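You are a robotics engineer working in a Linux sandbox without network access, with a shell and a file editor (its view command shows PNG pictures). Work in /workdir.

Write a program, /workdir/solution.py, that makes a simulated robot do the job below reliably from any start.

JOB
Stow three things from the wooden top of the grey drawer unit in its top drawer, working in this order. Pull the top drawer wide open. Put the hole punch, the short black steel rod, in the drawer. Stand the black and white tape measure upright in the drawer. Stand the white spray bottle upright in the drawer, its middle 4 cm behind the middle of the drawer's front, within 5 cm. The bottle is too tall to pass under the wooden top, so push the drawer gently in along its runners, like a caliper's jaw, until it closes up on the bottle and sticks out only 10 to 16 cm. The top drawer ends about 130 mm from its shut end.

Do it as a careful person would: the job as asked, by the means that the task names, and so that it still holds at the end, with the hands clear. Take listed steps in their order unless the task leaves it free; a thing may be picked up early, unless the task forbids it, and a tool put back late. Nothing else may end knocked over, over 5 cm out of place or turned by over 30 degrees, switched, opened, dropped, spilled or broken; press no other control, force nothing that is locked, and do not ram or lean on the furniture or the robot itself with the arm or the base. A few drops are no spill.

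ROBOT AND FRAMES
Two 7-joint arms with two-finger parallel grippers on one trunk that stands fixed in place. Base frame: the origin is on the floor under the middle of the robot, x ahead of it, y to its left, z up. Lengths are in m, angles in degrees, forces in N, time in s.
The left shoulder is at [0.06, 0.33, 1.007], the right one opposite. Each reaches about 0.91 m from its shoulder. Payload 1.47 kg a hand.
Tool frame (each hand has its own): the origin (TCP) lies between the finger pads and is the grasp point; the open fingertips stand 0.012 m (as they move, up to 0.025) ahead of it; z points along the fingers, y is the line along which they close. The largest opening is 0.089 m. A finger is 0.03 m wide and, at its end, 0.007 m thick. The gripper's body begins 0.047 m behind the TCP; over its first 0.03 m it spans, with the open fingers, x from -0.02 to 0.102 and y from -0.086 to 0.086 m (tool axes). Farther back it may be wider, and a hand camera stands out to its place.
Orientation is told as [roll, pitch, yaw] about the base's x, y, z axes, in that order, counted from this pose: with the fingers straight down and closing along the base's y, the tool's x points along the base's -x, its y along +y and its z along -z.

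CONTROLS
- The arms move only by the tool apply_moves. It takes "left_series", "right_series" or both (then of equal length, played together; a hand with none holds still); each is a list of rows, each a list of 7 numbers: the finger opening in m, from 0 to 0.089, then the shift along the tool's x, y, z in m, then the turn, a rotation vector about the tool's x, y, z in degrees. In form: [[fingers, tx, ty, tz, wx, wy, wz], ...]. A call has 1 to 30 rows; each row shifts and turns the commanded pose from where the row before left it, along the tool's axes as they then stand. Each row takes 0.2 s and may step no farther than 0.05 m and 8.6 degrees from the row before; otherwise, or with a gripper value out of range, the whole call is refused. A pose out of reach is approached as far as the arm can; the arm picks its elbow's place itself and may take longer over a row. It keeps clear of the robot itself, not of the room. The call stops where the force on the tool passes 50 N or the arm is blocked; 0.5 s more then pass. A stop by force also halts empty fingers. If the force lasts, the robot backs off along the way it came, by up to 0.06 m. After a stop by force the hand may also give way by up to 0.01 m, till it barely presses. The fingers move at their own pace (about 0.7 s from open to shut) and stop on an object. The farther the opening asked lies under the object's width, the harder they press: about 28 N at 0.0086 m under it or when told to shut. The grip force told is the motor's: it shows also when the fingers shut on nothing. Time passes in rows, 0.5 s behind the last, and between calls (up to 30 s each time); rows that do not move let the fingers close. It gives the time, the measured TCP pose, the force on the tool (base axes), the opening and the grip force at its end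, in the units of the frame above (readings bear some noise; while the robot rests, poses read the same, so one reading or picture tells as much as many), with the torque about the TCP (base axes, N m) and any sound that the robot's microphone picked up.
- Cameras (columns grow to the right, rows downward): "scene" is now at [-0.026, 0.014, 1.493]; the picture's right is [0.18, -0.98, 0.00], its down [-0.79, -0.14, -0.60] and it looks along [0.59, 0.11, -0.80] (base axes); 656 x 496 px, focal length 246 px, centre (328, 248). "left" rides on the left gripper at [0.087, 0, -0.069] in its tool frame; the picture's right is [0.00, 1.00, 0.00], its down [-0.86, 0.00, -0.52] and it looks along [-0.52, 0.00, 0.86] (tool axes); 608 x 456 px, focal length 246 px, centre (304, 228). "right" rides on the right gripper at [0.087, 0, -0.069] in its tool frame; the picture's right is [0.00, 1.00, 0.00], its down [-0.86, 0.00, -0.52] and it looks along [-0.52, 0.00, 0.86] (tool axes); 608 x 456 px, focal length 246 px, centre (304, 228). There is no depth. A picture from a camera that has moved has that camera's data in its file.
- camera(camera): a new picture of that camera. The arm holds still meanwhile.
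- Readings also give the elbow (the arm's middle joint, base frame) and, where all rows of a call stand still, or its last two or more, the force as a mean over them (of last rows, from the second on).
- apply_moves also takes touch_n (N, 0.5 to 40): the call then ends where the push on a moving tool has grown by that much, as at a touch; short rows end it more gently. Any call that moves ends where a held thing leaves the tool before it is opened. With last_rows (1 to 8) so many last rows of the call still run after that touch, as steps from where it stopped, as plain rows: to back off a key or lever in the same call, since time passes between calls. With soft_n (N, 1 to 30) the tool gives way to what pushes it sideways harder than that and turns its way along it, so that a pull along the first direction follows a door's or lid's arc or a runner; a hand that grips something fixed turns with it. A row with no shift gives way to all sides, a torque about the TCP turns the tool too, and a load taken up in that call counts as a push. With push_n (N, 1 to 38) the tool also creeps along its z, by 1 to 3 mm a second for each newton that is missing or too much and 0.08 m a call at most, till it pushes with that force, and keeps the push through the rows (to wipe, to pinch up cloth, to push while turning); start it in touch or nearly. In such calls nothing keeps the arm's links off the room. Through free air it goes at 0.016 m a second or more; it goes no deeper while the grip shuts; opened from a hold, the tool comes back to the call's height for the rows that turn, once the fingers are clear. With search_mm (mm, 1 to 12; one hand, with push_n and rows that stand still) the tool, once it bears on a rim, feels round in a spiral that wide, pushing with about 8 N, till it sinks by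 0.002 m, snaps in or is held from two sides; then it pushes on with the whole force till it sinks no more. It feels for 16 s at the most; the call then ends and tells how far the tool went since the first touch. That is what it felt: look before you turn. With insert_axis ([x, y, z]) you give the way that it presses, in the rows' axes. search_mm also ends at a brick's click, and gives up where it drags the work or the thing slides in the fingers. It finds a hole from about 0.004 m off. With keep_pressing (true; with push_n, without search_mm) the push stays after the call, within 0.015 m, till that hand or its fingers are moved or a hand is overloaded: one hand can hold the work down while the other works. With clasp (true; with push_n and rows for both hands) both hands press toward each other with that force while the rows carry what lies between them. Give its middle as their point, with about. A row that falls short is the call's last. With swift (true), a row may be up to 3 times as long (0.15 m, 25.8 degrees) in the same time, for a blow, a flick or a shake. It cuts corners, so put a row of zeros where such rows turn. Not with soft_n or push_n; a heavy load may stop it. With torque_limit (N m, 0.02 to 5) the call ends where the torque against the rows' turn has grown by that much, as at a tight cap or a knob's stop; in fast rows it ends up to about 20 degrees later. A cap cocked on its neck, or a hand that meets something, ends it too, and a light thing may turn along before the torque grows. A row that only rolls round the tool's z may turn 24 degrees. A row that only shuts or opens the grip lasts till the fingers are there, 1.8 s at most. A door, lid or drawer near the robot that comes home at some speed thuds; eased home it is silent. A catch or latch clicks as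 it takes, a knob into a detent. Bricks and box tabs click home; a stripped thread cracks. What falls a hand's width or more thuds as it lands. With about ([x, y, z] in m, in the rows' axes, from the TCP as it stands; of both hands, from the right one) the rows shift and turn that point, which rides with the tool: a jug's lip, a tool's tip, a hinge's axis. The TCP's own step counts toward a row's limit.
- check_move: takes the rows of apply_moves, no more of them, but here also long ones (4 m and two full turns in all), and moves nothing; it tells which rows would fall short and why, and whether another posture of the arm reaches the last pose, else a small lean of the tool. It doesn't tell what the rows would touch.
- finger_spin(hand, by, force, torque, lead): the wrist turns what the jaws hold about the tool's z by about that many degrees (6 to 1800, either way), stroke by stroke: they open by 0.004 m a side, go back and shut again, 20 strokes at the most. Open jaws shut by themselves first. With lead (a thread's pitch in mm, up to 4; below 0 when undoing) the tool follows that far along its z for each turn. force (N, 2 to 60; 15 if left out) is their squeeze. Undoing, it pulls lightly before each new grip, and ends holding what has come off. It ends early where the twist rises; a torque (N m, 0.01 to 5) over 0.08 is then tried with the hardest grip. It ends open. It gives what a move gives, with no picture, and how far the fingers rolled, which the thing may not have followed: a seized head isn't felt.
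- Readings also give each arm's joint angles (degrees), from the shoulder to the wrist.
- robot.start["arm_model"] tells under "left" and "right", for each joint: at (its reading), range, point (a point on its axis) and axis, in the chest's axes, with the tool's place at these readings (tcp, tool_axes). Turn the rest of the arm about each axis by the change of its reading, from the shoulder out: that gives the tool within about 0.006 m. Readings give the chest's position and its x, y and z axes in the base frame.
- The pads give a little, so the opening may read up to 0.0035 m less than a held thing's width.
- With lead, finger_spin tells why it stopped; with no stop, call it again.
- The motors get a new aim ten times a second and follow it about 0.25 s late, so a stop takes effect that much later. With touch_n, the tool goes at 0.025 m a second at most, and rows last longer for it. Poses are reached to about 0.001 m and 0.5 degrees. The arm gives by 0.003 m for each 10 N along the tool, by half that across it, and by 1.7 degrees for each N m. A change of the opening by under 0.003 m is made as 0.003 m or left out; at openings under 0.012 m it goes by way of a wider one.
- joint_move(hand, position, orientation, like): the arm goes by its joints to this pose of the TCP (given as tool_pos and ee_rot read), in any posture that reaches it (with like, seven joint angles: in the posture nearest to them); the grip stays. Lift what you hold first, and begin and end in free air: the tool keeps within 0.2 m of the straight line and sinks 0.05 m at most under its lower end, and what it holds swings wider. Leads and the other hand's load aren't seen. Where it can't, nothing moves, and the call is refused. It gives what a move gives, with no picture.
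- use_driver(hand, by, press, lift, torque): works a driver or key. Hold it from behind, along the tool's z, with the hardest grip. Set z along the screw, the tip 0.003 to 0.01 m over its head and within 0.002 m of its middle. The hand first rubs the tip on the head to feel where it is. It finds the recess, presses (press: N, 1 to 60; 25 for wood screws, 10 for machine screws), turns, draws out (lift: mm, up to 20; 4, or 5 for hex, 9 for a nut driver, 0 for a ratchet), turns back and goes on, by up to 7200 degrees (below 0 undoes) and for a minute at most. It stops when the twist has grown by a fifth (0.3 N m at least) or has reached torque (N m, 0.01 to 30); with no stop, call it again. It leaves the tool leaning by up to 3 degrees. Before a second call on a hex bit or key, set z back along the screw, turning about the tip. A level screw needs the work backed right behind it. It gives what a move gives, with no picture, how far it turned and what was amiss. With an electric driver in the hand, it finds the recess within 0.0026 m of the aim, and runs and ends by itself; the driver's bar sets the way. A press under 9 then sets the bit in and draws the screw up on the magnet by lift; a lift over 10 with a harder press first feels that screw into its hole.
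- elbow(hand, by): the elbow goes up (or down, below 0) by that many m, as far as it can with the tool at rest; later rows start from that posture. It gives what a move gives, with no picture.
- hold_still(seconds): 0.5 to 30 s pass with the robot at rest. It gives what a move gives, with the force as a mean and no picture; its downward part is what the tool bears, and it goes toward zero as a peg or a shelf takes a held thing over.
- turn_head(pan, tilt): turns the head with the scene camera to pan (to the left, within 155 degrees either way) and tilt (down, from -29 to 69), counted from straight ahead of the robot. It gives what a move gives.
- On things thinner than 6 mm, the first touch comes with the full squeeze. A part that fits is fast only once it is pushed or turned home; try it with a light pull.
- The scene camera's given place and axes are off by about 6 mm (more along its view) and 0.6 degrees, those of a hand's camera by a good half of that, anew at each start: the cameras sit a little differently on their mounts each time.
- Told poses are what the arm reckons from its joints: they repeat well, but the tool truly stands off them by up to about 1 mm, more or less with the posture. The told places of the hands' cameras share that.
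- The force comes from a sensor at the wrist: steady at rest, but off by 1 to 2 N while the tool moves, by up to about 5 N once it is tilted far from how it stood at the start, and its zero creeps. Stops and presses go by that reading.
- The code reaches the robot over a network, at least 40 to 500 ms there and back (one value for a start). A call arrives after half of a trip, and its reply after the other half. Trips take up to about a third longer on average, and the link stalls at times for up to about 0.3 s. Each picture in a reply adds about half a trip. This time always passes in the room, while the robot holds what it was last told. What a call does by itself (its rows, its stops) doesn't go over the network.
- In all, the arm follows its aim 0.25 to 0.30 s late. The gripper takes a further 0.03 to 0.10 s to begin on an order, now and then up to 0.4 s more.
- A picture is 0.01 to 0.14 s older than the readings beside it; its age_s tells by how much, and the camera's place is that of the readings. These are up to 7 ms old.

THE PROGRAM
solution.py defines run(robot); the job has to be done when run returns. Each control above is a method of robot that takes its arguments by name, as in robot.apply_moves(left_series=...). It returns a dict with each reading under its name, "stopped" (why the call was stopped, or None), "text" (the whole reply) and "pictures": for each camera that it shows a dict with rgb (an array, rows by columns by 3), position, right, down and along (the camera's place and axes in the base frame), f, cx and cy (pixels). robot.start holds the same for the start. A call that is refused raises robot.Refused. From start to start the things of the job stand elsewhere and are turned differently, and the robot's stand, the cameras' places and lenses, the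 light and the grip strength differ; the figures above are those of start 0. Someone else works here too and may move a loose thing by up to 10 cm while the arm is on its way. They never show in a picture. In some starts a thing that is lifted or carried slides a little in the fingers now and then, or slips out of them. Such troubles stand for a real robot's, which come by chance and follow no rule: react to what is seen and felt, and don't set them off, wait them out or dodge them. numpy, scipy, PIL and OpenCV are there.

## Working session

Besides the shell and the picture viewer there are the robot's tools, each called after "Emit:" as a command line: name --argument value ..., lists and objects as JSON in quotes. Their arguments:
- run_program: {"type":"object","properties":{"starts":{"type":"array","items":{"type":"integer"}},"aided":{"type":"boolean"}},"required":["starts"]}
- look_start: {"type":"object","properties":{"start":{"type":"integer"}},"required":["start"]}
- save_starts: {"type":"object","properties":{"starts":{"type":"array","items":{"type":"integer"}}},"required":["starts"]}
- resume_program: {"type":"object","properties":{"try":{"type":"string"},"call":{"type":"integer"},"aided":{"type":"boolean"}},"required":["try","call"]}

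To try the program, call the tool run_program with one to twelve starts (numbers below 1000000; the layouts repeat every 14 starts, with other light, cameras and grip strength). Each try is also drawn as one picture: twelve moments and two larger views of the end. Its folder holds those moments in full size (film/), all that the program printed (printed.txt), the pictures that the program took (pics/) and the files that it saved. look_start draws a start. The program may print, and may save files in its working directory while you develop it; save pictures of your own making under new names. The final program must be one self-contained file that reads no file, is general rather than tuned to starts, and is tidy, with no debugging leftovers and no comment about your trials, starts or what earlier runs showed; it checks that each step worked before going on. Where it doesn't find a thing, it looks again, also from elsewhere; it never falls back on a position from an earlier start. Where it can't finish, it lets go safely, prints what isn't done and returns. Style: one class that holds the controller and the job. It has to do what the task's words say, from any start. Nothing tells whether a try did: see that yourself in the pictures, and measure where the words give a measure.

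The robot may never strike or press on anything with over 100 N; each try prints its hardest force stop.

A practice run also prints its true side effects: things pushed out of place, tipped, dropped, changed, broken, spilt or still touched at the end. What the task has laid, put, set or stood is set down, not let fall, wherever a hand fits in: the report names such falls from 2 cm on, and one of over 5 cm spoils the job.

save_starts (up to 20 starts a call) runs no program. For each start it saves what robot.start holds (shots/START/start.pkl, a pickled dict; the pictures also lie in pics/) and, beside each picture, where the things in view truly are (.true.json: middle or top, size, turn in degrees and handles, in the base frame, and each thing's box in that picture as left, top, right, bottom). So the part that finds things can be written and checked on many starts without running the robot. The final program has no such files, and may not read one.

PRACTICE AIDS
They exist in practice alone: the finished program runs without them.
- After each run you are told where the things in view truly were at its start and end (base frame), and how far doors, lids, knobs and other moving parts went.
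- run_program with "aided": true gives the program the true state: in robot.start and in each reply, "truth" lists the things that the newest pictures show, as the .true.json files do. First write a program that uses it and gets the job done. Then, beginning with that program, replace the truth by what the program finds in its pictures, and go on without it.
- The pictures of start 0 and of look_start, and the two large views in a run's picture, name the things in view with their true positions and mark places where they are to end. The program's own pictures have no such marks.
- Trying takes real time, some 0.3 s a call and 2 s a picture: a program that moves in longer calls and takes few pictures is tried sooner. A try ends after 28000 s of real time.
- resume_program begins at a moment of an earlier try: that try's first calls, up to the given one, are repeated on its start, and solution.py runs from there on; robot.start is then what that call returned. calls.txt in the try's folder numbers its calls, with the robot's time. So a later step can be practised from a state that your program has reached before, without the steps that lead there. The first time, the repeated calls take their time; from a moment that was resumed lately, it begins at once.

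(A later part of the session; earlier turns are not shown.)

```bash
cd /workdir/dev; ls -la; wc -l stow.py aid.py; sed -n 1,420p stow.py
```

```text
total 276
drwxr-xr-x 2 agent agent  4096 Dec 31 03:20 .
drwxr-xr-x 7 agent agent  4096 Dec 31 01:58 ..
-rw-r--r-- 1 agent agent  4245 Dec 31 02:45 aid.py
-rw-r--r-- 1 agent agent  1165 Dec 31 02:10 c1.py
-rw-r--r-- 1 agent agent   878 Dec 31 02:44 d1.py
-rw-r--r-- 1 agent agent   519 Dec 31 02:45 d2.py
-rw-r--r-- 1 agent agent   614 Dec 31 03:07 d3.py
-rw-r--r-- 1 agent agent   605 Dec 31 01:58 e1.py
-rw-r--r-- 1 agent agent   956 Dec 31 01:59 e2.py
-rw-r--r-- 1 agent agent  1221 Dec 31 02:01 e3.py
-rw-r--r-- 1 agent agent  1139 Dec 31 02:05 e4.py
-rw-r--r-- 1 agent agent   402 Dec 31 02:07 e5.py
-rw-r--r-- 1 agent agent   411 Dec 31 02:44 fake.py
-rw-r--r-- 1 agent agent  2589 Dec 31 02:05 lib0.py
-rw-r--r-- 1 agent agent   907 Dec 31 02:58 logs.py
-rw-r--r-- 1 agent agent   804 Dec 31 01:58 mont.py
-rw-r--r-- 1 agent agent  1453 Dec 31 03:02 pv.py
-rw-r--r-- 1 agent agent   523 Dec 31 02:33 s1.py
-rw-r--r-- 1 agent agent  2028 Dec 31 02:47 s2.py
-rw-r--r-- 1 agent agent   742 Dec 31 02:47 s3.py
-rw-r--r-- 1 agent agent   777 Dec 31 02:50 s4.py
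-rw-r--r-- 1 agent agent   693 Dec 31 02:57 s5.py
-rw-r--r-- 1 agent agent   732 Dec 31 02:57 s6.py
-rw-r--r-- 1 agent agent  1307 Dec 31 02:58 s7.py
-rw-r--r-- 1 agent agent  1195 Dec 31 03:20 sh.py
-rw-r--r-- 1 agent agent 51672 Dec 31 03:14 stow.py
-rw-r--r-- 1 agent agent 29462 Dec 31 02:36 stow_v1.py
-rw-r--r-- 1 agent agent 48043 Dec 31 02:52 stow_v2.py
-rw-r--r-- 1 agent agent  1441 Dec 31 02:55 t1.py
-rw-r--r-- 1 agent agent  1573 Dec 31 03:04 t2.py
-rw-r--r-- 1 agent agent  2027 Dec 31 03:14 t3.py
-rw-r--r-- 1 agent agent   293 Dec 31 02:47 v1.py
-rw-r--r-- 1 agent agent   320 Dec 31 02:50 v2.py
-rw-r--r-- 1 agent agent   839 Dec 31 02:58 v3.py
-rw-r--r-- 1 agent agent   898 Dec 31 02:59 v4.py
-rw-r--r-- 1 agent agent   763 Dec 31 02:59 v5.py
-rw-r--r-- 1 agent agent   972 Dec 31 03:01 v6.py
-rw-r--r-- 1 agent agent  1577 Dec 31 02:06 vz.py
  967 stow.py
   66 aid.py
 1033 total
"""Stow a hole punch, a tape measure and a spray bottle in the top drawer of a drawer unit.

Poses are 4 x 4 matrices in the frame of the unit: its origin is the middle of the wooden top's
upper front edge, x points into the unit, y to the left and z up. Lengths are in m.
"""
import itertools

import cv2
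import numpy as np
from numpy.linalg import inv, norm
from scipy.spatial.transform import Rotation


def shift(x=0.0, y=0.0, z=0.0):
    pose = np.eye(4)
    pose[:3, 3] = x, y, z
    return pose


def turn(axis, degrees):
    i, j = {"x": (1, 2), "y": (2, 0), "z": (0, 1)}[axis]
    pose = np.eye(4)
    pose[i, i] = pose[j, j] = np.cos(np.radians(degrees))
    pose[j, i] = np.sin(np.radians(degrees))
    pose[i, j] = -pose[j, i]
    return pose


def aim(position, heading=0.0, tilt=0.0, roll=0.0):
    """Tool pose whose fingers lean by tilt from straight down toward heading."""
    down = np.diag([-1.0, 1.0, -1.0, 1.0])
    return shift(*position) @ turn("z", heading) @ turn("y", -tilt) @ down @ turn("z", roll)


def carry_points(poses, points):
    return points @ np.swapaxes(poses[..., :3, :3], -1, -2) + poses[..., None, :3, 3]


def apart(a, b):
    """Distance and angle (degrees) between poses."""
    cosine = (np.sum(a[..., :3, :3] * b[..., :3, :3], axis=(-1, -2)) - 1) / 2
    return norm(a[..., :3, 3] - b[..., :3, 3], axis=-1), np.degrees(np.arccos(np.clip(cosine, -1, 1)))


def direction(vectors):
    return vectors / np.maximum(norm(vectors, axis=-1, keepdims=True), 1e-9)


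def dot(a, b):
    return np.sum(a * b, axis=-1)


def angle_between(a, b):
    return np.degrees(np.arccos(np.clip(dot(a, b), -1, 1)))


def block(low, high, pose=np.eye(4), margin=0.0):
    """Box as its middle's pose and its half sizes."""
    low, high = np.array(low, float), np.array(high, float)
    return pose @ shift(*(low + high) / 2), (high - low) / 2 + margin


def ramp(values, low, high):
    return np.clip((values - low) / (high - low), 0, 1)


def lattice(*axes):
    return np.array(list(itertools.product(*axes)), float)


def rings(*sections):
    """Points round a body whose sections (z, half length, half width) are ovals."""
    angles = np.linspace(0, 2 * np.pi, 16, endpoint=False)
    return np.array([(a * np.cos(t), b * np.sin(t), z) for z, a, b in sections for t in angles])


def slab(outline, *ys):
    """Points of a plate with this outline (x, z) between the given y."""
    return np.array([(x, y, z) for x, z in outline for y in ys])


def arc(radius, height, degrees):
    return [(radius * np.cos(t), height + radius * np.sin(t)) for t in np.radians(np.arange(0, degrees + 1, 20))]


def climb(score, state, moves, rounds):
    """Pattern search: make any move that raises the score, with ever smaller steps."""
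    best, size = score(state), 1.0
    for _ in range(60):
        before = best
        for move, sign in itertools.product(moves, (1, -1)):
            trial = move(state, sign * size)
            value = score(trial)
            if value > best:
                best, state = value, trial
        if best == before:
            size /= 2
            if size < 0.5 ** rounds:
                break
    return best, state


HANDS = {"left": 1, "right": -1}
OPEN = 0.088
UPPER_ARM, FOREARM, WRIST_OFFSET, HAND_LENGTH = 0.298, 0.351, 0.076, 0.247
PLATE_EDGE = 0.16
PARKED_JOINTS = [0, -50, -16, 123, 12, 93, 122]

TOP_DEPTH, TOP_HALF_WIDTH, TOP_THICKNESS = 0.598, 0.308, 0.021
FRONT_FACE, FRONT_THICKNESS, FRONT_TOP = 0.028, 0.032, -0.029
HANDLE_LEVEL, FLOOR_LEVEL, WALL_TOP, INNER_HALF_WIDTH = -0.0955, -0.135, -0.058, 0.257
TOP_POINTS = lattice(np.linspace(0, TOP_DEPTH, 12), np.linspace(-TOP_HALF_WIDTH, TOP_HALF_WIDTH, 12), (-TOP_THICKNESS, 0))
FREE_DEPTH, BOTTLE_SETBACK, LIFT = 0.4, 0.04, 0.025

YAWS = range(0, 360, 15)

PUNCH, TAPE, BOTTLE = "hole punch", "tape measure", "spray bottle"

# What a pixel counts for a part's paint, by what lies behind the part and by what the pixel shows:
# wood, white, black, orange, and a thin dark streak. A margin is bare, unlike that of a shadow.
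WHITE, BLACK, ORANGE, PRINTED, MARGIN, STREAK, STREAK_MARGIN = range(1, 8)
EVIDENCE = {
    "room": {WHITE: (-0.5, 0, -0.3, -0.5, 0), ORANGE: (-1, -1, -1, 3, 0)},
    "top": {WHITE: (-1, 1, 0.3, 0, 0), BLACK: (-1, 0.4, 1, -1, 0), ORANGE: (-1, -1, -1, 3, 0),
            PRINTED: (-0.3, 1, 0.7, 1, 0), MARGIN: (0, -0.4, -0.4, 0, 0),
            STREAK: (-0.2, 0.3, 0, -1, 1.2), STREAK_MARGIN: (0, -0.2, -0.2, 0, -0.5)},
    "drawer": {WHITE: (-0.5, 0, -0.3, 0, 0), BLACK: (-1, -0.7, 1, -1, 0), ORANGE: (-1, -1, -1, 3, 0),
               PRINTED: (0, 0, 0, 1, 0), MARGIN: (0, 0, -0.5, 0, 0),
               STREAK: (-1, -0.2, -0.2, -1, 1.2), STREAK_MARGIN: (0, 0, 0, 0, -0.5)},
}

ROD = rings((-0.047, 0.6, 0.6), (-0.03, 1, 1), (0.047, 1, 1))[:, ::-1]
CASE = slab(arc(0.035, -0.0015, 180) + [(-0.035, -0.0335), (0.035, -0.0335)], -0.014, 0.014)

# A thing's frame lies in the middle of its underside, x along its length. "boxes" and "balls"
# bound it; "grips" are (tool pose, width, cost); "rests" are the ways it can stand or lie.
THINGS = {
    PUNCH: {
        "boxes": [((-0.048, -0.008, 0), (0.048, 0.008, 0.015))],
        "balls": [(x, 0, 0.008, 0.008) for x in np.linspace(-0.042, 0.042, 7)],
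        "grips": [(aim((0.0, 0, 0.006), heading + skew, tilt, roll), 0.012, tilt / 25 + abs(skew) / 10)
                  for heading in (0, 180) for skew in (0, -20, 20)
                  for tilt in (0, 10, 20, 30, 40) for roll in (0, 180) if tilt or not heading],
        "rests": [np.eye(4)],
        "parts": [(STREAK, ROD * (1, 0.005, 0.005) + (0, 0, 0.006))],
        "margin": [(STREAK_MARGIN, lattice((-0.065, 0.065), (-0.024, 0.024), (0.006,))), (0, ROD * (1.1, 0.011, 0.011) + (0, 0, 0.006))],
        "mark": (STREAK, (0, 0, 0.006), 0.006),
    },
    TAPE: {
        "boxes": [((-0.036, -0.016, 0), (0.036, 0.016, 0.067))],
        "balls": [(x, 0, z, 0.017) for x in (-0.022, 0, 0.022) for z in (0.017, 0.05)],
        "grips": [(aim((0, 0, height), heading + side, tilt, roll), width, cost + tilt / 60)
                  for heading, height, width, cost in ((0, 0.035, 0.032, 0), (90, 0.03, 0.072, 1.5))
                  for side in (0, 180) for tilt in range(0, 181, 10) for roll in (0, 180) if tilt or not side],
        "rests": [np.eye(4)] + [shift(z=0.016) @ turn("x", angle) @ shift(z=-0.0335) for angle in (90, -90)],
        "parts": [(BLACK, CASE + (0, 0, 0.0335))] + [(WHITE, slab(arc(0.025, 0.033, 340), y)) for y in (-0.016, 0.016)]
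        + [(PRINTED, slab(arc(0.019, 0.033, 340), y)) for y in (-0.017, 0.017)]
        + [(WHITE, slab([(0.014, 0.066), (0.022, 0.066), (0.029, 0.058), (0.026, 0.054)], -0.007, 0.007))],
        "margin": [(MARGIN, CASE * (1.5, 2, 1.5) + (0, 0, 0.0335)), (0, CASE * (1.15, 1.3, 1.15) + (0, 0, 0.0335))],
        "mark": (BLACK, (0, 0, 0.0335), 0.02),
    },
    BOTTLE: {
        "boxes": [((-0.055, -0.032, 0), (0.055, 0.032, 0.13)), ((-0.04, -0.027, 0.13), (0.04, 0.027, 0.195)),
                  ((-0.062, -0.019, 0.195), (0.044, 0.019, 0.272))],
        "balls": [(x, 0, z, 0.029) for x in (-0.025, 0.025) for z in (0.029, 0.07, 0.11)]
        + [(0, 0, 0.16, 0.025), (0, 0, 0.2, 0.02), (-0.04, 0, 0.21, 0.012)]
        + [(x, 0, 0.25, 0.02) for x in (-0.042, -0.01, 0.024)],
        "grips": [(aim((ahead * np.sin(np.radians(tilt)), 0, 0.252), heading, tilt, roll), 0.027, tilt / 45)
                  for heading, ahead in ((180, -0.005), (0, -0.022))
                  for tilt in range(0, 81, 10) for roll in (0, 180) if tilt or heading]
        + [(aim((0, 0, 0.188), 180 + side, tilt, roll) @ shift(z=-0.008), 0.027, 3 + abs(side) / 50)
           for side in (0, -25, 25, -50, 50) for tilt in (65, 80, 90) for roll in (0, 180)],
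        "rests": [np.eye(4)] + [shift(z=0.029) @ turn("x", angle) @ shift(z=-0.22) for angle in (90, -90)],
        "parts": [(PRINTED, rings((0.002, 0.051, 0.028), (0.1, 0.052, 0.029))),
                  (WHITE, rings((0.1, 0.052, 0.029), (0.135, 0.038, 0.023))),
                  (WHITE, rings((0.135, 0.038, 0.023), (0.172, 0.014, 0.013))),
                  (WHITE, rings((0.172, 0.013, 0.013), (0.205, 0.013, 0.013))),
                  (ORANGE, rings((0.205, 0.0155, 0.0155), (0.225, 0.0155, 0.0155))),
                  (ORANGE, rings((0.225, 0.01, 0.01), (0.236, 0.01, 0.01))),
                  (WHITE, slab([(-0.044, 0.242), (-0.044, 0.268), (0.03, 0.269), (0.04, 0.24), (0, 0.236)], -0.013, 0.013)),
                  (ORANGE, lattice((-0.058, -0.044), (-0.009, 0.009), (0.246, 0.264))),
                  (ORANGE, slab([(-0.046, 0.198), (-0.041, 0.198), (-0.028, 0.24), (-0.04, 0.242)], -0.006, 0.006))],
        "margin": [],
        "mark": (ORANGE, (0, 0, 0.22), 0.012),
    },
}


class Stower:
    """The controller and the job."""

    def __init__(self, robot):
        self.robot = robot
        self.state = dict(robot.start)
        self.unit = np.eye(4)
        self.opening = 0.0
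        self.jaws = {hand: OPEN for hand in HANDS}
        self.places = {}
        self.held = None
        self.set_down = set()
        self.unit_touched = False
        self.wood_tones = {}

    # ---- Moving the arms ----

    def call(self, control, **arguments):
        reply = getattr(self.robot, control)(**arguments)
        self.state.update(reply)
        return reply

    def tool(self, hand):
        roll, pitch, yaw = self.state[f"{hand}_ee_rot"]
        pose = turn("z", yaw) @ turn("y", pitch) @ turn("x", roll) @ aim((0, 0, 0))
        return inv(self.unit) @ shift(*self.state[f"{hand}_tool_pos"]) @ pose

    def width(self, hand):
        return self.state[f"{hand}_gripper_width"]

    def force(self, hand):
        return self.unit[:3, :3].T @ self.state[f"{hand}_force"]

    def rows(self, hand, path, stride, swing):
        """Rows that take the tool through the poses of path."""
        rows, here = [], self.tool(hand)
        for there in path:
            offset = there[:3, 3] - here[:3, 3]
            rotation = Rotation.from_matrix(here[:3, :3].T @ there[:3, :3]).as_rotvec()
            count = int(max(norm(offset) / stride, np.degrees(norm(rotation)) / swing)) + 1
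            for k in range(count):
                axes = here[:3, :3] @ Rotation.from_rotvec(rotation * k / count).as_matrix()
                rows.append([self.jaws[hand], *(axes.T @ offset / count).tolist(),
                             *np.degrees(rotation / count).tolist()])
            here = there
        return rows

    def reachable(self, hand, path):
        reply = self.robot.check_move(**{f"{hand}_series": self.rows(hand, path, 1.0, 180)})
        return "fall short" not in reply["text"]

    def glide(self, hand, path, stride=0.035, swing=8.0, **options):
        """Follow path; returns why the arm stopped early, or None."""
        rows = self.rows(hand, path, stride, swing)
        for first in range(0, len(rows), 30):
            stopped = self.call("apply_moves", **{f"{hand}_series": rows[first:first + 30]}, **options)["stopped"]
            if stopped:
                return stopped
        return None

    def move(self, hand, path, **options):
        """Follow path to its end, or raise."""
        stopped = self.glide(hand, path, **options)
        distance, angle = apart(self.tool(hand), path[-1])
        if stopped or distance > 0.012 or angle > 5:
            raise RuntimeError(f"the {hand} hand did not arrive: {stopped or 'out of reach'}")

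    def feel(self, hand, goal, newtons=3.0, stride=0.005):
        """Go toward goal until the tool meets something; tells whether it did."""
        return bool(self.glide(hand, [goal], stride, touch_n=newtons))

    def set_jaws(self, hand, width, **options):
        self.jaws[hand] = float(width)
        self.call("apply_moves", **{f"{hand}_series": [[self.jaws[hand], 0, 0, 0, 0, 0, 0]] * 2}, **options)
        return self.width(hand)

    def parking(self, hand):
        """Pose beside the drawer, out of the head's view, from which the hand's camera sees the top."""
        side = HANDS[hand]
        return inv(self.unit) @ aim((0.3, 0.38 * side, 1.2), -45 * side, 28)

    def parked(self, hand):
        distance, angle = apart(self.tool(hand), self.parking(hand))
        return distance < 0.02 and angle < 8

    def travel(self, hand, goal):
        """Go to goal by a clear route; False if there is none."""
        for path in self.routes(hand, self.tool(hand), goal, self.jaws[hand]):
            if self.reachable(hand, path):
                self.move(hand, path)
                return True
        return False

    def park(self, *hands):
        for hand in hands:
            if self.parked(hand):
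                continue
            self.jaws[hand] = OPEN
            if not self.travel(hand, self.parking(hand)):
                self.glide(hand, [shift(z=max(0.02, 0.35 - self.tool(hand)[2, 3])) @ self.tool(hand)], touch_n=10)
            if not self.parked(hand) or np.abs(np.subtract(self.state[f"{hand}_joint angles"], PARKED_JOINTS)).max() > 25:
                pose = self.unit @ self.parking(hand) @ inv(aim((0, 0, 0)))
                self.call("joint_move", hand=hand, position=pose[:3, 3].tolist(), like=PARKED_JOINTS,
                          orientation=Rotation.from_matrix(pose[:3, :3]).as_euler("xyz", degrees=True).tolist())

    # ---- The robot's shape and the room's ----

    @staticmethod
    def fingertip(width):
        """How far the fingertips stand ahead of the TCP at this opening."""
        return np.sqrt(0.055 ** 2 - (width / 2 - 0.008) ** 2) - 0.0294

    def hand_balls(self, width):
        """Spheres (x, y, z, radius) that cover the hand, in the tool frame."""
        tip, half = self.fingertip(width), width / 2
        side = [(x, half + 0.004, tip - 0.004, 0.004) for x in (-0.012, 0, 0.012)]
        side += [(x, half + 0.007, tip - back, 0.008) for x in (-0.009, 0.009) for back in (0.018, 0.034)]
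        side += [(0, half + 0.014, tip - 0.052, 0.015), (0, 0.041 + 0.4 * width, -0.045 - 0.3 * width, 0.015),
                 (-0.01, 0.04, -0.06, 0.015), (0.02, 0.04, -0.06, 0.015),
                 (0.005, 0.024, -0.08, 0.035), (0.003, 0.018, -0.115, 0.04), (0, 0.014, -0.15, 0.042)]
        middle = [(-0.044, 0, -0.097, 0.026), (0.087, 0, -0.078, 0.028), (0.055, 0, -0.1, 0.016),
                  (0, 0, -0.19, 0.046), (0, 0, -0.23, 0.046), (0, 0, -0.27, 0.046)]
        return np.array(side + [(x, -y, z, r) for x, y, z, r in side] + middle)

    def shoulder(self, hand):
        point = np.add(self.robot.start["arm_model"][hand]["point"][1], self.robot.start["chest position"])
        return carry_points(inv(self.unit), point[None])[0]

    def posture(self, hand, poses):
        """Wrist, elbow, the last joint's angle from its stop, and the cost of the arm's strain."""
        shoulder, axis = self.shoulder(hand), poses[..., :3, 2]
        heel = poses[..., :3, 3] - HAND_LENGTH * axis

        def across(vectors, normal):
            return direction(vectors - normal * dot(vectors, normal)[..., None])

        span = norm(heel + WRIST_OFFSET * across(shoulder - heel, axis) - shoulder, axis=-1)
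        elbow = shoulder + (0, 0, 0.1)
        for _ in range(3):
            crank = across(elbow - heel, axis)
            wrist = heel + WRIST_OFFSET * crank
            line, length = direction(wrist - shoulder), norm(wrist - shoulder, axis=-1, keepdims=True)
            along = np.clip((length ** 2 + UPPER_ARM ** 2 - FOREARM ** 2) / (2 * length), -UPPER_ARM, UPPER_ARM)
            elbow = shoulder + along * line + np.sqrt(UPPER_ARM ** 2 - along ** 2) * across(np.array([0, 0, 1.0]), line)
        twist = np.degrees(np.arctan2(dot(crank, poses[..., :3, 1]), dot(crank, poses[..., :3, 0]))) % 360
        forearm = direction(wrist - elbow)
        bend = angle_between(direction(heel - elbow), axis)
        roll = angle_between(across(axis, forearm), across(shoulder - elbow, forearm))
        strain = (np.maximum(span - 0.6, 0) / 0.03 + np.maximum(0.3 - span, 0) / 0.05
                  + np.maximum(np.abs(twist - 180) - 135, 0) / 20
                  + np.maximum(25 - bend, 0) / 15 + np.maximum(bend - 125, 0) / 20
                  + np.maximum(roll - 75, 0) / 20)
        return wrist, elbow, twist, np.where((span > 0.643) | (span < 0.2), np.inf, strain)

    def inner_face(self):
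        return FRONT_FACE + FRONT_THICKNESS - self.opening

    def obstacles(self, hand, ignore):
        """Boxes to keep off; the first two are the faces that things stand on."""
        face, inner = FRONT_FACE - self.opening, self.inner_face()
        boxes = [block((0, -TOP_HALF_WIDTH, -TOP_THICKNESS), (TOP_DEPTH, TOP_HALF_WIDTH, 0)),
                 block((inner, -0.27, -0.17), (0.1, 0.27, FLOOR_LEVEL)),
                 block((FRONT_FACE, -0.29, -0.9), (TOP_DEPTH, 0.29, -TOP_THICKNESS)),
                 block((0.12, -2, -0.9), (1, -0.37, 1.5)),
                 block((TOP_DEPTH, -2, -0.9), (1, 2, 1.5)),
                 block((-2, 0.74, -0.9), (1, 2, 1.5)),
                 block((-0.07, -0.07, -0.32), (0.11, 0.07, 0.02), self.tool("left" if hand == "right" else "right"))]
        boxes += [block((inner, y - 0.012, -0.17), (0.1, y + 0.012, WALL_TOP + 0.005))
                  for y in (-INNER_HALF_WIDTH - 0.01, INNER_HALF_WIDTH + 0.01)]
        if "front" not in ignore:
            boxes += [block((face, -0.3, -0.175), (inner, 0.3, FRONT_TOP)),
                      block((face - 0.028, -0.05, HANDLE_LEVEL - 0.02), (face, 0.05, HANDLE_LEVEL + 0.02))]
        if "back" not in ignore:
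            boxes.append(block((0.4, -TOP_HALF_WIDTH, 0), (TOP_DEPTH, TOP_HALF_WIDTH, 0.065)))
        for name, pose in self.places.items():
            if name not in ignore:
                boxes += [block(low, high, pose, 0.003) for low, high in THINGS[name]["boxes"]]
        return boxes

    def clearance(self, hand, poses, width, ignore=(), load=None):
        """Least gaps of arm, hand and load to the standing faces and to all else, and the strain."""
        balls = self.hand_balls(width)
        if load:
            name, in_hand = load
            cover = np.array(THINGS[name]["balls"])
            balls = np.vstack([balls, np.column_stack([carry_points(in_hand, cover[:, :3]), cover[:, 3]])])
        wrist, elbow, twist, strain = self.posture(hand, poses)
        shares = np.linspace(0, 1, 6)
        forearm = wrist[..., None, :] + shares[:, None] * (elbow - wrist)[..., None, :]
        points = np.concatenate([carry_points(poses, balls[:, :3]), forearm], axis=-2).astype(np.float32)
        radii = np.concatenate([balls[:, 3], 0.055 + 0.035 * shares])
        gaps = []
        for pose, half in self.obstacles(hand, ignore):
            beyond = np.abs((points - pose[:3, 3].astype(np.float32)) @ pose[:3, :3].astype(np.float32)) - half.astype(np.float32)
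            x, y, z = np.moveaxis(np.maximum(beyond, 0), -1, 0)
            gaps.append((np.sqrt(x * x + y * y + z * z) - radii).min(axis=-1))
        return np.min(gaps[:2], axis=0), np.min(gaps[2:], axis=0), twist, strain

    def pose_cost(self, hand, poses, width, ignore=(), load=None):
        ground, other, _, strain = self.clearance(hand, poses, width, ignore, load)
        return np.where((ground < -0.003) | (other < 0.001), np.inf, strain + np.maximum(0.03 - other, 0) / 0.012)

    # ---- Seeing ----

    def project(self, view, points):
        """Pixels and depths of points."""
        seen = carry_points(view["lens"] @ self.unit, points)
        return seen[..., :2] / np.maximum(seen[..., 2:], 0.02) + view["offset"], seen[..., 2]

    def outline(self, view, points):
        """The outline of a convex body in sixteenths of a pixel, or None if it is behind the camera."""
        pixels, depths = self.project(view, points)
        ahead = depths > 0.02
        return cv2.convexHull(np.int32(16 * pixels[ahead]))[:, 0] if ahead.sum() > 2 else None

    def stencil(self, view, bodies, grow=0):
        mask = np.zeros(view["tones"].shape[1:], np.uint8)
        for points in bodies:
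            outline = self.outline(view, points)
            if outline is not None:
                cv2.fillConvexPoly(mask, outline, 1, shift=4)
        return cv2.dilate(mask, np.ones((2 * grow + 1,) * 2, np.uint8)) > 0

    def own_hand(self, hand):
        """The convex pieces of a hand that its camera sees."""
        half, tip = self.width(hand) / 2 - 0.003, self.fingertip(self.width(hand)) + 0.003
        pad = [(half, tip), (half + 0.014, tip), (half + 0.027, tip - 0.04), (half, tip - 0.04)]
        links = [(half, tip - 0.035), (half + 0.034, tip - 0.035), (half + 0.045, -0.055), (0.004, -0.055)]
        pieces = [np.array([(x, side * y, z) for x in (-0.02, 0.02) for y, z in piece])
                  for piece in (pad, links) for side in (-1, 1)]
        pieces.append(lattice((-0.03, 0.036), (-0.1, 0.1), (-0.08, -0.047)))
        return [carry_points(self.tool(hand), piece) for piece in pieces]
```

```bash
cd /workdir/dev; sed -n 420,820p stow.py
```

```text
        return [carry_points(self.tool(hand), piece) for piece in pieces]

    def make_view(self, camera, picture):
        """A picture as the tones of its pixels (red, blue, brightness) and its projection."""
        axes = np.array([picture[key] for key in ("right", "down", "along")])
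        lens = np.eye(4)
        lens[:3] = (np.array([[picture["f"], 0, picture["cx"] - 0.5], [0, picture["f"], picture["cy"] - 0.5], [0, 0, 1]])
                    @ np.column_stack([axes, -axes @ picture["position"]]))
        red, green, blue = np.moveaxis(np.log(cv2.GaussianBlur(np.float32(picture["rgb"]), (0, 0), 0.6) + 8), -1, 0)
        view = {"camera": camera, "lens": lens, "offset": np.zeros(2), "f": picture["f"],
                "tones": np.array([red - green, blue - green, np.maximum(red, green)])}
        view["eye"] = carry_points(inv(self.unit), np.array([picture["position"]]))[0]
        view["hidden"] = self.stencil(view, self.own_hand(camera) if camera in HANDS else [])
        return view

    def sort_colours(self, view, top, drawer):
        """Share each pixel among wood, white, black and orange, going by the wood's own tone."""
        red, blue, light = view["tones"]
        wooden = top & ~view["hidden"] & (red - blue > 0.42) & (red > 0.1) & (red < 0.36)
        if wooden.sum() > 500:
            self.wood_tones[view["camera"]] = np.median(red[wooden]), np.median(blue[wooden])
        wood_red, wood_blue = self.wood_tones.get(view["camera"], (0.22, -0.38))
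        floor = drawer & ~view["hidden"]
        dark = np.where(drawer, np.median(light[floor]) - 0.05 if floor.any() else 0,
                        np.median(light[wooden] if wooden.sum() > 500 else light)) - light
        grey = ramp(wood_red - red + blue - wood_blue, 0.15, 0.35)
        black = np.maximum(grey * ramp(dark, 0.3, 0.7), ramp(dark, 0.6, 1.0))
        orange = ramp(red - wood_red, 0.12, 0.3) * (1 - black)
        white = grey * (1 - black - orange)
        sizes = [int(0.011 * view["f"] / max(view["eye"][2] - level, 0.06)) * 2 + 1 for level in (FLOOR_LEVEL, 0)]
        filled = [cv2.morphologyEx(light, cv2.MORPH_CLOSE, np.ones((size, size), np.uint8)) for size in sizes]
        streak = ramp(np.where(drawer, *filled) - light, 0.15, 0.5) * np.minimum(0.5 + black + 2 * white, 1)
        view["colours"] = np.float32([1 - white - black - orange, white, black, orange, streak]) * ~view["hidden"]

    def top_fit(self, view):
        """How much more of the top's outline is filled with wood than with anything else."""
        return (view["colours"][0][self.stencil(view, [TOP_POINTS]) & ~view["hidden"]] - 0.5).sum()

    def backdrops(self, view):
        """The pixels that show the top, and those that show the drawer's inside."""
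        top = self.stencil(view, [TOP_POINTS])
        mouth = lattice(np.linspace(min(self.inner_face(), 0.1), 0.1, 12), np.linspace(-1, 1, 12) * INNER_HALF_WIDTH, (min(WALL_TOP, view["eye"][2] - 0.05),))
        return top, self.stencil(view, [mouth]) & ~top

    def look(self, camera, align=False):
        return self.prepare(self.make_view(camera, self.call("camera", camera=camera)["pictures"][camera]), align)

    def prepare(self, view, align):
        """Work out what each pixel counts for each paint; align first fits the picture to the top."""
        self.sort_colours(view, *self.backdrops(view))
        if align:
            moves = [lambda offset, size, axis=axis: offset + 2 * size * axis for axis in np.eye(2)]
            view["offset"] = climb(lambda offset: self.top_fit({**view, "offset": offset}), np.zeros(2), moves, 2)[1]
        top, view["drawer"] = self.backdrops(view)
        view["gains"] = np.zeros((8, *top.shape), np.float32)
        for backdrop, pixels in (("room", ~top & ~view["drawer"]), ("top", top), ("drawer", view["drawer"])):
            for paint, weights in EVIDENCE[backdrop].items():
                view["gains"][paint] += np.tensordot(np.float32(weights), view["colours"], 1) * pixels
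        return view

    def gains(self, view, name, pose):
        """Draw a thing at a pose; returns what each pixel in the drawing's box counts for it, in cm2."""
        thing = THINGS[name]
        parts = [(paint, carry_points(pose, points)) for paint, points in thing["margin"] + thing["parts"]]
        parts[len(thing["margin"]):] = sorted(parts[len(thing["margin"]):], key=lambda part: -norm(part[1].mean(axis=0) - view["eye"]))
        drawn = [(paint, outline) for paint, points in parts if (outline := self.outline(view, points)) is not None]
        if not drawn:
            return np.zeros(1)
        corners = np.vstack([outline for _, outline in drawn]) // 16
        (left, top), (right, bottom) = np.maximum(corners.min(axis=0), 0), np.maximum(corners.max(axis=0) + 2, 0)
        gains = view["gains"][:, top:bottom, left:right]
        if not gains.size:
            return np.zeros(1)
        paints = np.zeros(gains.shape[1:], np.uint8)
        for paint, outline in drawn:
            cv2.fillConvexPoly(paints, np.int32(outline - (16 * left, 16 * top)), paint, shift=4)
        if name != BOTTLE and self.level_under(pose) == FLOOR_LEVEL:
            paints *= view["drawer"][top:bottom, left:right]
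        return np.take_along_axis(gains, paints[None], 0) * (100 * norm(pose[:3, 3] - view["eye"]) / view["f"]) ** 2

    def support(self, views, name, pose):
        """How well the views bear a pose out; one in which the thing is covered counts little."""
        x, y, _ = carry_points(pose, THINGS[name]["parts"][0][1]).T
        if self.level_under(pose) == FLOOR_LEVEL:
            fits = (x.min() > self.inner_face() - 0.008 and np.abs(y).max() < INNER_HALF_WIDTH + 0.004
                    and (x.mean() < 0 or name == PUNCH))
        else:
            fits = x.mean() < FREE_DEPTH and abs(y.mean()) < TOP_HALF_WIDTH
        sums = np.array([self.gains(view, name, pose).sum() for view in views if fits])
        return np.maximum(sums, 0.5 * sums).sum() if fits else -np.inf

    def hints(self, views, name, rest, level):
        """Spots on a face, with their votes, over which the views agree on a thing's most telling paint."""
        (paint, mark, radius), cell = THINGS[name]["mark"], 0.004
        xs, width = ((self.inner_face() - cell, 0.07), INNER_HALF_WIDTH) if level else ((0, FREE_DEPTH), TOP_HALF_WIDTH)
        grid = np.stack(np.meshgrid(np.arange(*xs, cell), np.arange(-width, width, cell), [level]), -1)[:, :, 0]
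        votes = np.zeros(grid.shape[:2], np.float32)
        for view in views:
            pixels, depths = self.project(view, grid + carry_points(rest, np.array([mark]))[0])
            gains = view["gains"][paint].clip(0, 1) * (view["drawer"] if level and name != BOTTLE else 1)
            plan = (depths > 0.05) * cv2.remap(gains, np.float32(pixels), None, cv2.INTER_LINEAR)
            votes += cv2.morphologyEx(plan, cv2.MORPH_CLOSE, np.ones((int(radius / cell) * 2 + 1,) * 2, np.uint8))
        votes = np.subtract(*(cv2.GaussianBlur(votes ** 2, (0, 0), size * radius / cell) for size in (1, 2)))
        peaks = (votes == cv2.dilate(votes, np.ones((9, 9), np.uint8))) & (votes > 0.03)
        return list(zip(votes[peaks], grid[peaks]))

    def poses_round(self, views, name, pose, yaws):
        """The two best of a coarse set of poses round this one."""
        poses = [shift(x, y) @ self.spun(name, pose, yaw) for x, y in 0.013 * lattice((-1, 0, 1), (-1, 0, 1)) for yaw in yaws]
        return sorted(poses, key=lambda pose: self.support(views, name, pose))[-2:]

    def guesses(self, views, name):
        found = []
        for rest in THINGS[name]["rests"]:
            hints = self.hints(views, name, rest, 0.0) + self.hints(views, name, rest, FLOOR_LEVEL)
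            for _, spot in sorted(hints, key=lambda hint: hint[0])[-3:]:
                found += self.poses_round(views, name, shift(*spot) @ rest, YAWS[::2])
        return sorted(found, key=lambda pose: self.support(views, name, pose))[-6:]

    @staticmethod
    def spun(name, pose, degrees):
        centre = shift(*carry_points(pose, np.array([THINGS[name]["mark"][1]]))[0])
        return centre @ turn("z", degrees) @ inv(centre) @ pose

    def nudges(self, name):
        """Small moves of a thing on the face that it rests on."""
        return ([lambda pose, size: self.spun(name, pose, 12 * size)]
                + [lambda pose, size, axis=axis: shift(*0.008 * size * axis) @ pose for axis in np.eye(3)[:2]])

    def search(self, views, name):
        """The pose that the views bear out best anywhere on the top or in the drawer, and its score."""
        def score(pose):
            return self.support(views, name, pose)

        rough = sorted((climb(score, pose, self.nudges(name), 1) for pose in self.guesses(views, name)), key=lambda fit: -fit[0])
        seeds = [pose for _, pose in rough[:2]] + [self.spun(name, pose, yaw) for _, pose in rough[:1] for yaw in (-25, 25, 180)]
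        return max((climb(score, pose, self.nudges(name), 3) for pose in seeds), key=lambda fit: fit[0], default=(0, None))

    def refine(self, views, name, expected, moves, slack=0.03):
        """The pose near the expected one that the views bear out best, and its score."""
        def score(pose):
            distance, angle = apart(pose, expected)
            support = self.support(views, name, pose)
            return min(support, support * np.exp(-(distance / slack) ** 2 - (angle / 30) ** 2))

        starts = [move(expected, size) for move in moves for size in (-1.5, -0.75, 0, 0.75, 1.5)]
        return max((climb(score, pose, moves, 3) for pose in sorted(starts, key=score)[-2:]), key=lambda fit: fit[0])

    def agreement(self, view, name, pose):
        """The share by which the pixels that speak for a pose outweigh those against it."""
        gains = self.gains(view, name, pose)
        return gains.sum() / (np.abs(gains).sum() + 1)

    def without_others(self, view, name):
        """The view with the pixels of the other things left out."""
        bodies = [carry_points(pose, points) for other, pose in self.places.items() if other != name
                  for _, points in THINGS[other]["parts"]]
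        return {**view, "gains": view["gains"] * ~self.stencil(view, bodies, 2)}

    # ---- Planning ----

    def routes(self, hand, start, goal, width, ignore=(), load=None):
        """The best few clear paths between two poses, each by way of two more points."""
        relative = Rotation.from_matrix(goal[:3, :3] @ start[:3, :3].T)
        spin = 2 * np.arctan2(*relative.as_quat(canonical=True)[2:])
        lean = (Rotation.from_rotvec([0, 0, -spin]) * relative).as_rotvec()
        first, last = start[:3, 3], goal[:3, 3]
        one, two = (2 * first + last) / 3, (first + 2 * last) / 3
        vias = [(one + (0, y, z), two + (0, y, z)) for y in (0, -0.06, 0.06, -0.12, 0.12) for z in (0, 0.06, 0.14)]
        corners = [np.array([x, end[1] + y, max(end[2], 0.03) + z]) for end in (first, last)
                   for x in (-0.08, -0.2) for y in (0, -0.12, 0.12) for z in (0, 0.1)]
        corners += [end + (0, 0, z) for end in (first, last) for z in (0.06, 0.14)]
        vias += [(via, (via + last) / 2) if norm(via - first) < norm(via - last) else ((first + via) / 2, via)
                 for via in corners]
        share = np.linspace(0, 1, 37)
        early, late = np.minimum(1.5 * share, 1), np.maximum(1.5 * share - 0.5, 0)
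        weights = np.maximum(1 - np.abs(3 * share[:, None] - np.arange(4)), 0)
        lines = weights @ np.array([(first, *pair, last) for pair in vias])
        lengths = norm(np.diff(lines, axis=1), axis=-1).sum(axis=1)
        found = []
        for whole in (spin, spin - np.copysign(2 * np.pi, spin)):
            paths = np.tile(np.eye(4), (3, *lines.shape[:2], 1, 1))
            paths[..., :3, 3] = lines
            for k, timing in enumerate((share, early, late)):
                turning = Rotation.from_rotvec(timing[:, None] * [0, 0, whole]) * Rotation.from_rotvec(timing[:, None] * lean)
                paths[k, :, :, :3, :3] = turning.as_matrix() @ start[:3, :3]
            ground, other, twist, strain = self.clearance(hand, paths, width, ignore, load)
            gap = np.minimum(ground + 0.01, other)
            least = np.minimum(gap[..., [0, -1]].min(axis=-1) - 0.002, 0.012)
            strain = np.minimum(strain, 6)
            cost = (4 * lengths + abs(whole) / 3 + strain.mean(axis=-1) + strain.max(axis=-1) / 2
                    + 150 * np.maximum(0.05 - (other if load else gap), 0).mean(axis=-1)
                    + 4 * (np.abs(np.diff(twist, axis=-1)) > 180).sum(axis=-1))
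            if load:
                x, y = np.moveaxis((paths @ load[1])[..., :2, 3], -1, 0)
                outside = np.abs(y) - np.where(x > 0, TOP_HALF_WIDTH, INNER_HALF_WIDTH) + 0.05
                cost += (30 * ground + 30 * np.maximum(outside + 0.05, 0)).mean(axis=-1)
                cost[outside.max(axis=-1) > max(outside[0, 0, 0], 0) + 0.015] = np.inf
            cost[gap.min(axis=-1) < least] = np.inf
            for k in range(3):
                best = np.argmin(cost[k])
                found.append((cost[k, best], list(paths[k, best, 4::4])))
        return [path for cost, path in sorted(found, key=lambda entry: entry[0]) if np.isfinite(cost)]

    @staticmethod
    def jaw_gap(name, width):
        """Opening with which the jaws come over a thing of this width."""
        return min(OPEN, width + (0.03 if name == PUNCH else 0.045))

    @staticmethod
    def level_under(pose):
        """Height of the face under a thing: the top's or the drawer floor's."""
        return 0.0 if pose[2, 3] > FLOOR_LEVEL / 2 and pose[0, 3] > -0.03 else FLOOR_LEVEL

    def grasp_pose(self, name, grip, width):
        """The grip on the thing where it is, raised so that the fingertips clear what it rests on."""
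        pose = self.places[name] @ grip
        lowest = pose[2, 3] + self.fingertip(width) * pose[2, 2] - 0.015 * abs(pose[2, 0])
        return shift(z=max(0.0, self.level_under(self.places[name]) + 0.0015 - lowest)) @ pose

    def ignored(self, name):
        return (name, "back") if self.places[name][0, 3] > 0.33 else (name,)

    def spots_in_drawer(self, name):
        """Poses at which a thing may be set down, and their costs. The middle lane is the bottle's.

        The dear ones are way stations, from which the thing is taken anew with another grip."""
        if name == BOTTLE:
            spots = [(shift(self.inner_face() + BOTTLE_SETBACK) @ turn("z", yaw), 0) for yaw in (90, -90)]
            spots += [(shift(x) @ turn("z", yaw), 6) for x in (-0.1, -0.15) for yaw in YAWS]
        else:
            spots = [(shift(x, y) @ turn("z", yaw), 0)
                     for x in (-0.09, -0.14, -0.19) for y in (-0.13, 0.13) for yaw in YAWS]
            spots += [(shift(-0.14) @ turn("z", yaw) @ rest, 8) for yaw in YAWS[::2] for rest in THINGS[name]["rests"][1:3]]
        return [(shift(z=FLOOR_LEVEL) @ pose, cost) for pose, cost in spots]

    def spots_aside(self, wanted):
        """Poses on the top at which a thing leaves the way to the wanted one free, and their costs."""
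        return [(shift(x, y) @ turn("z", yaw), 40 * max(0.26 - abs(y - self.places[wanted][1, 3]), 0))
                for x in (0.07, 0.14) for y in np.linspace(-0.22, 0.22, 7) for yaw in YAWS[::2]]

    def placings(self, hand, start, load, width, spots):
        """Ways to set a held thing down, the best first, each as a cost and tool poses.

        The poses lead from past the top's edge down into the drawer, low along it and to rest."""
        name, in_hand = load
        targets, cost = map(np.array, zip(*spots))
        rest = targets @ inv(in_hand)
        entry = rest.copy()
        drop = self.level_under(start @ in_hand) - self.level_under(targets[0])
        if name == BOTTLE and drop:
            entry[:, 0, 3] += (-0.07 - targets[:, 0, 3]) * (cost == 0)
        stages = [shift(z=LIFT + drop) @ entry, shift(z=LIFT) @ entry, shift(z=LIFT) @ rest, rest]
        gap = min(OPEN, width + 0.018)
        cost = (cost + 5 * apart(start, rest)[0] + apart(start, rest)[1] / 150
                + self.pose_cost(hand, np.array(stages), gap, (name,), load).max(axis=0)
                + self.pose_cost(hand, rest @ shift(z=-0.06), gap, (name,)) / 3)
        return [(cost[k], [stage[k] for stage in stages]) for k in np.argsort(cost)[:6] if np.isfinite(cost[k])]

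    def carry_way(self, hand, start, load, width, spots, lead=()):
        """A path for a held thing that the arm can follow after lead, and the poses that end it."""
        for _, stages in self.placings(hand, start, load, width, spots):
            for path in self.routes(hand, start, stages[0], width, (load[0], "back"), load)[:2]:
                if self.reachable(hand, [*lead, *path, *stages[1:], stages[-1] @ shift(z=-0.06)]):
                    return path, stages
        return None

    def plan_pick(self, name, spots):
        """A hand, a grip and the path to a pose short of it, such that the thing can go to one of the spots."""
        options, ignore = [], self.ignored(name)
        busy = [hand for hand in HANDS if not self.parked(hand)]
        for hand, (grip, width, cost) in itertools.product(HANDS, THINGS[name]["grips"]):
            pose = self.grasp_pose(name, grip, width)
            if abs(pose[2, 1]) > 0.2 or pose[2, 2] > 0.05:
                continue
            stages = np.array([pose, pose @ shift(z=-0.04), pose @ shift(z=-0.1), shift(z=LIFT) @ pose])
            cost += self.pose_cost(hand, stages, self.jaw_gap(name, width), ignore).max()
            if busy:
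                cost += apart(self.tool(hand), pose)[1] / 45 if hand in busy else 3
            if np.isfinite(cost):
                load = name, inv(pose) @ self.places[name]
                for placing, _ in self.placings(hand, pose, load, width, spots)[:1]:
                    options.append((cost + placing, hand, grip, width, stages, load))
        for _, hand, grip, width, stages, load in sorted(options, key=lambda option: option[0])[:16]:
            self.park(*(other for other in HANDS if other != hand))
            pose, _, hover, lifted = stages
            for path in self.routes(hand, self.tool(hand), hover, self.jaw_gap(name, width))[:3]:
                lead = path + [pose, lifted]
                if self.reachable(hand, lead):
                    if self.carry_way(hand, lifted, load, width, spots, lead):
                        return hand, grip, width, path
                    break
        return None

    # ---- The drawer ----

    def widest(self):
        """The opening at which the drawer's front is just short of the robot."""
        return min(0.44, self.unit[0, 3] + FRONT_FACE - PLATE_EDGE - 0.012)

    def note_opening(self, opening):
        for name, pose in self.places.items():
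            if self.level_under(pose) == FLOOR_LEVEL:
                self.places[name] = shift(x=self.opening - opening) @ pose
        self.opening = opening

    def pull_handle(self, hand):
        """Pinch the cup pull from above and below and draw the drawer out by a hand's width."""
        def at(x):
            return aim((FRONT_FACE - self.opening + x, 0, HANDLE_LEVEL), 0, 90, -90 * HANDS[hand])

        gap = self.jaws[hand] = 0.07
        if not self.travel(hand, at(-0.1)):
            raise RuntimeError("the handle is out of reach")
        self.move(hand, [at(-0.06)])
        if not self.feel(hand, at(0.005)):
            raise RuntimeError("the drawer's front is not where it was seen")
        error = self.tool(hand)[0, 3] + self.fingertip(gap) - at(0)[0, 3]
        if self.unit_touched:
            self.note_opening(self.opening - error)
        elif abs(error) < 0.015:
            self.unit = self.unit @ shift(x=error)
        else:
            raise RuntimeError("the fingers met something short of the drawer's front")
        self.move(hand, [at(-self.fingertip(0.035) - 0.002)])
        if not 0.025 < self.set_jaws(hand, 0, soft_n=2) < 0.045:
            raise RuntimeError("the jaws missed the handle")
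        self.unit, self.unit_touched = self.unit @ shift(z=self.tool(hand)[2, 3] - HANDLE_LEVEL), True
        start = self.tool(hand)
        for distance, stride in ((0.03, 0.004), (0.12 - self.opening, 0.012)):
            self.glide(hand, [shift(x=-distance) @ start], stride)
            if self.width(hand) < 0.025:
                raise RuntimeError("the handle slipped from the jaws")
        self.note_opening(self.opening + start[0, 3] - self.tool(hand)[0, 3])
        self.set_jaws(hand, gap)
        self.move(hand, [shift(x=-0.035, z=0.004) @ self.tool(hand)])

    def take_front(self, end):
        """Pinch the upper edge of the drawer's front at a spot from which it can be slid to end."""
        def at(y, roll, lift=0.0):
            return aim((FRONT_FACE + FRONT_THICKNESS / 2 - self.opening, y, FRONT_TOP - 0.008 + lift), 90, 0, roll)

        gap, begin, options = 0.066, self.opening, []
        for hand, y, roll in itertools.product(HANDS, (-0.18, -0.14, -0.08, 0.08, 0.14, 0.18), (0, 180)):
            stages, cost = [at(y, roll, 0.08)], 2 * self.parked(hand)
            for opening in (end, begin):
                self.note_opening(opening)
                stages.insert(1, at(y, roll))
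                cost += self.pose_cost(hand, np.array([at(y, roll, 0.08), at(y, roll)]), gap, ("front",)).max()
            options.append((cost, hand, stages))
        for cost, hand, stages in sorted(options, key=lambda option: option[0])[:8]:
            self.park(*(other for other in HANDS if other != hand))
            for path in self.routes(hand, self.tool(hand), stages[0], gap)[:3] if np.isfinite(cost) else []:
                if self.reachable(hand, path + stages[1:]):
                    self.jaws[hand] = gap
                    self.move(hand, path)
                    self.move(hand, [shift(z=0.045) @ stages[1]])
                    if self.feel(hand, stages[1], 4):
                        raise RuntimeError("the fingers landed on the drawer's front")
                    self.set_jaws(hand, 0.026)
                    self.follow_front(hand)
                    return hand
        raise RuntimeError("the drawer's front is out of reach")

    def follow_front(self, hand):
        if abs(self.width(hand) - 0.03) > 0.003:
            raise RuntimeError("the jaws don't hold the drawer's front")
        self.note_opening(FRONT_FACE + FRONT_THICKNESS / 2 - self.tool(hand)[0, 3])

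    def slide_drawer(self, end, stride, newtons):
        """Slide the drawer to this opening; the last stretch is slow and ends at a touch."""
        hand = self.take_front(end)
        near = end + np.clip(self.opening - end, -0.03, 0.03)
        self.glide(hand, [shift(x=self.opening - near) @ self.tool(hand)], stride)
        self.follow_front(hand)
        self.glide(hand, [shift(x=self.opening - end) @ self.tool(hand)], 0.003, touch_n=newtons)
        self.follow_front(hand)
        self.set_jaws(hand, 0.055)
        self.move(hand, [shift(z=0.08) @ self.tool(hand)])

    def open_drawer(self):
        if self.opening < 0.1:
            self.pull_handle("left" if self.unit[1, 3] > 0.03 else "right")
        self.slide_drawer(self.widest(), 0.012, 12)

    def closed_up(self):
        """The opening at which the top's edge meets the bottle."""
        return self.opening + self.places[BOTTLE][0, 3] + 0.028

    def close_drawer(self):
        self.slide_drawer(self.closed_up(), 0.006, 9)

    # ---- The things ----

    def approach(self, hand, name, grip, width):
        """Come in along the fingers, looking on the way; False if the thing is elsewhere by now."""
        for back, slack in ((0.1, 0.025), (0.05, 0.012)):
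            expected = self.grasp_pose(name, grip, width)
            self.inspect(hand, name)
            pose = self.grasp_pose(name, grip, width)
            distance, angle = apart(pose, expected)
```

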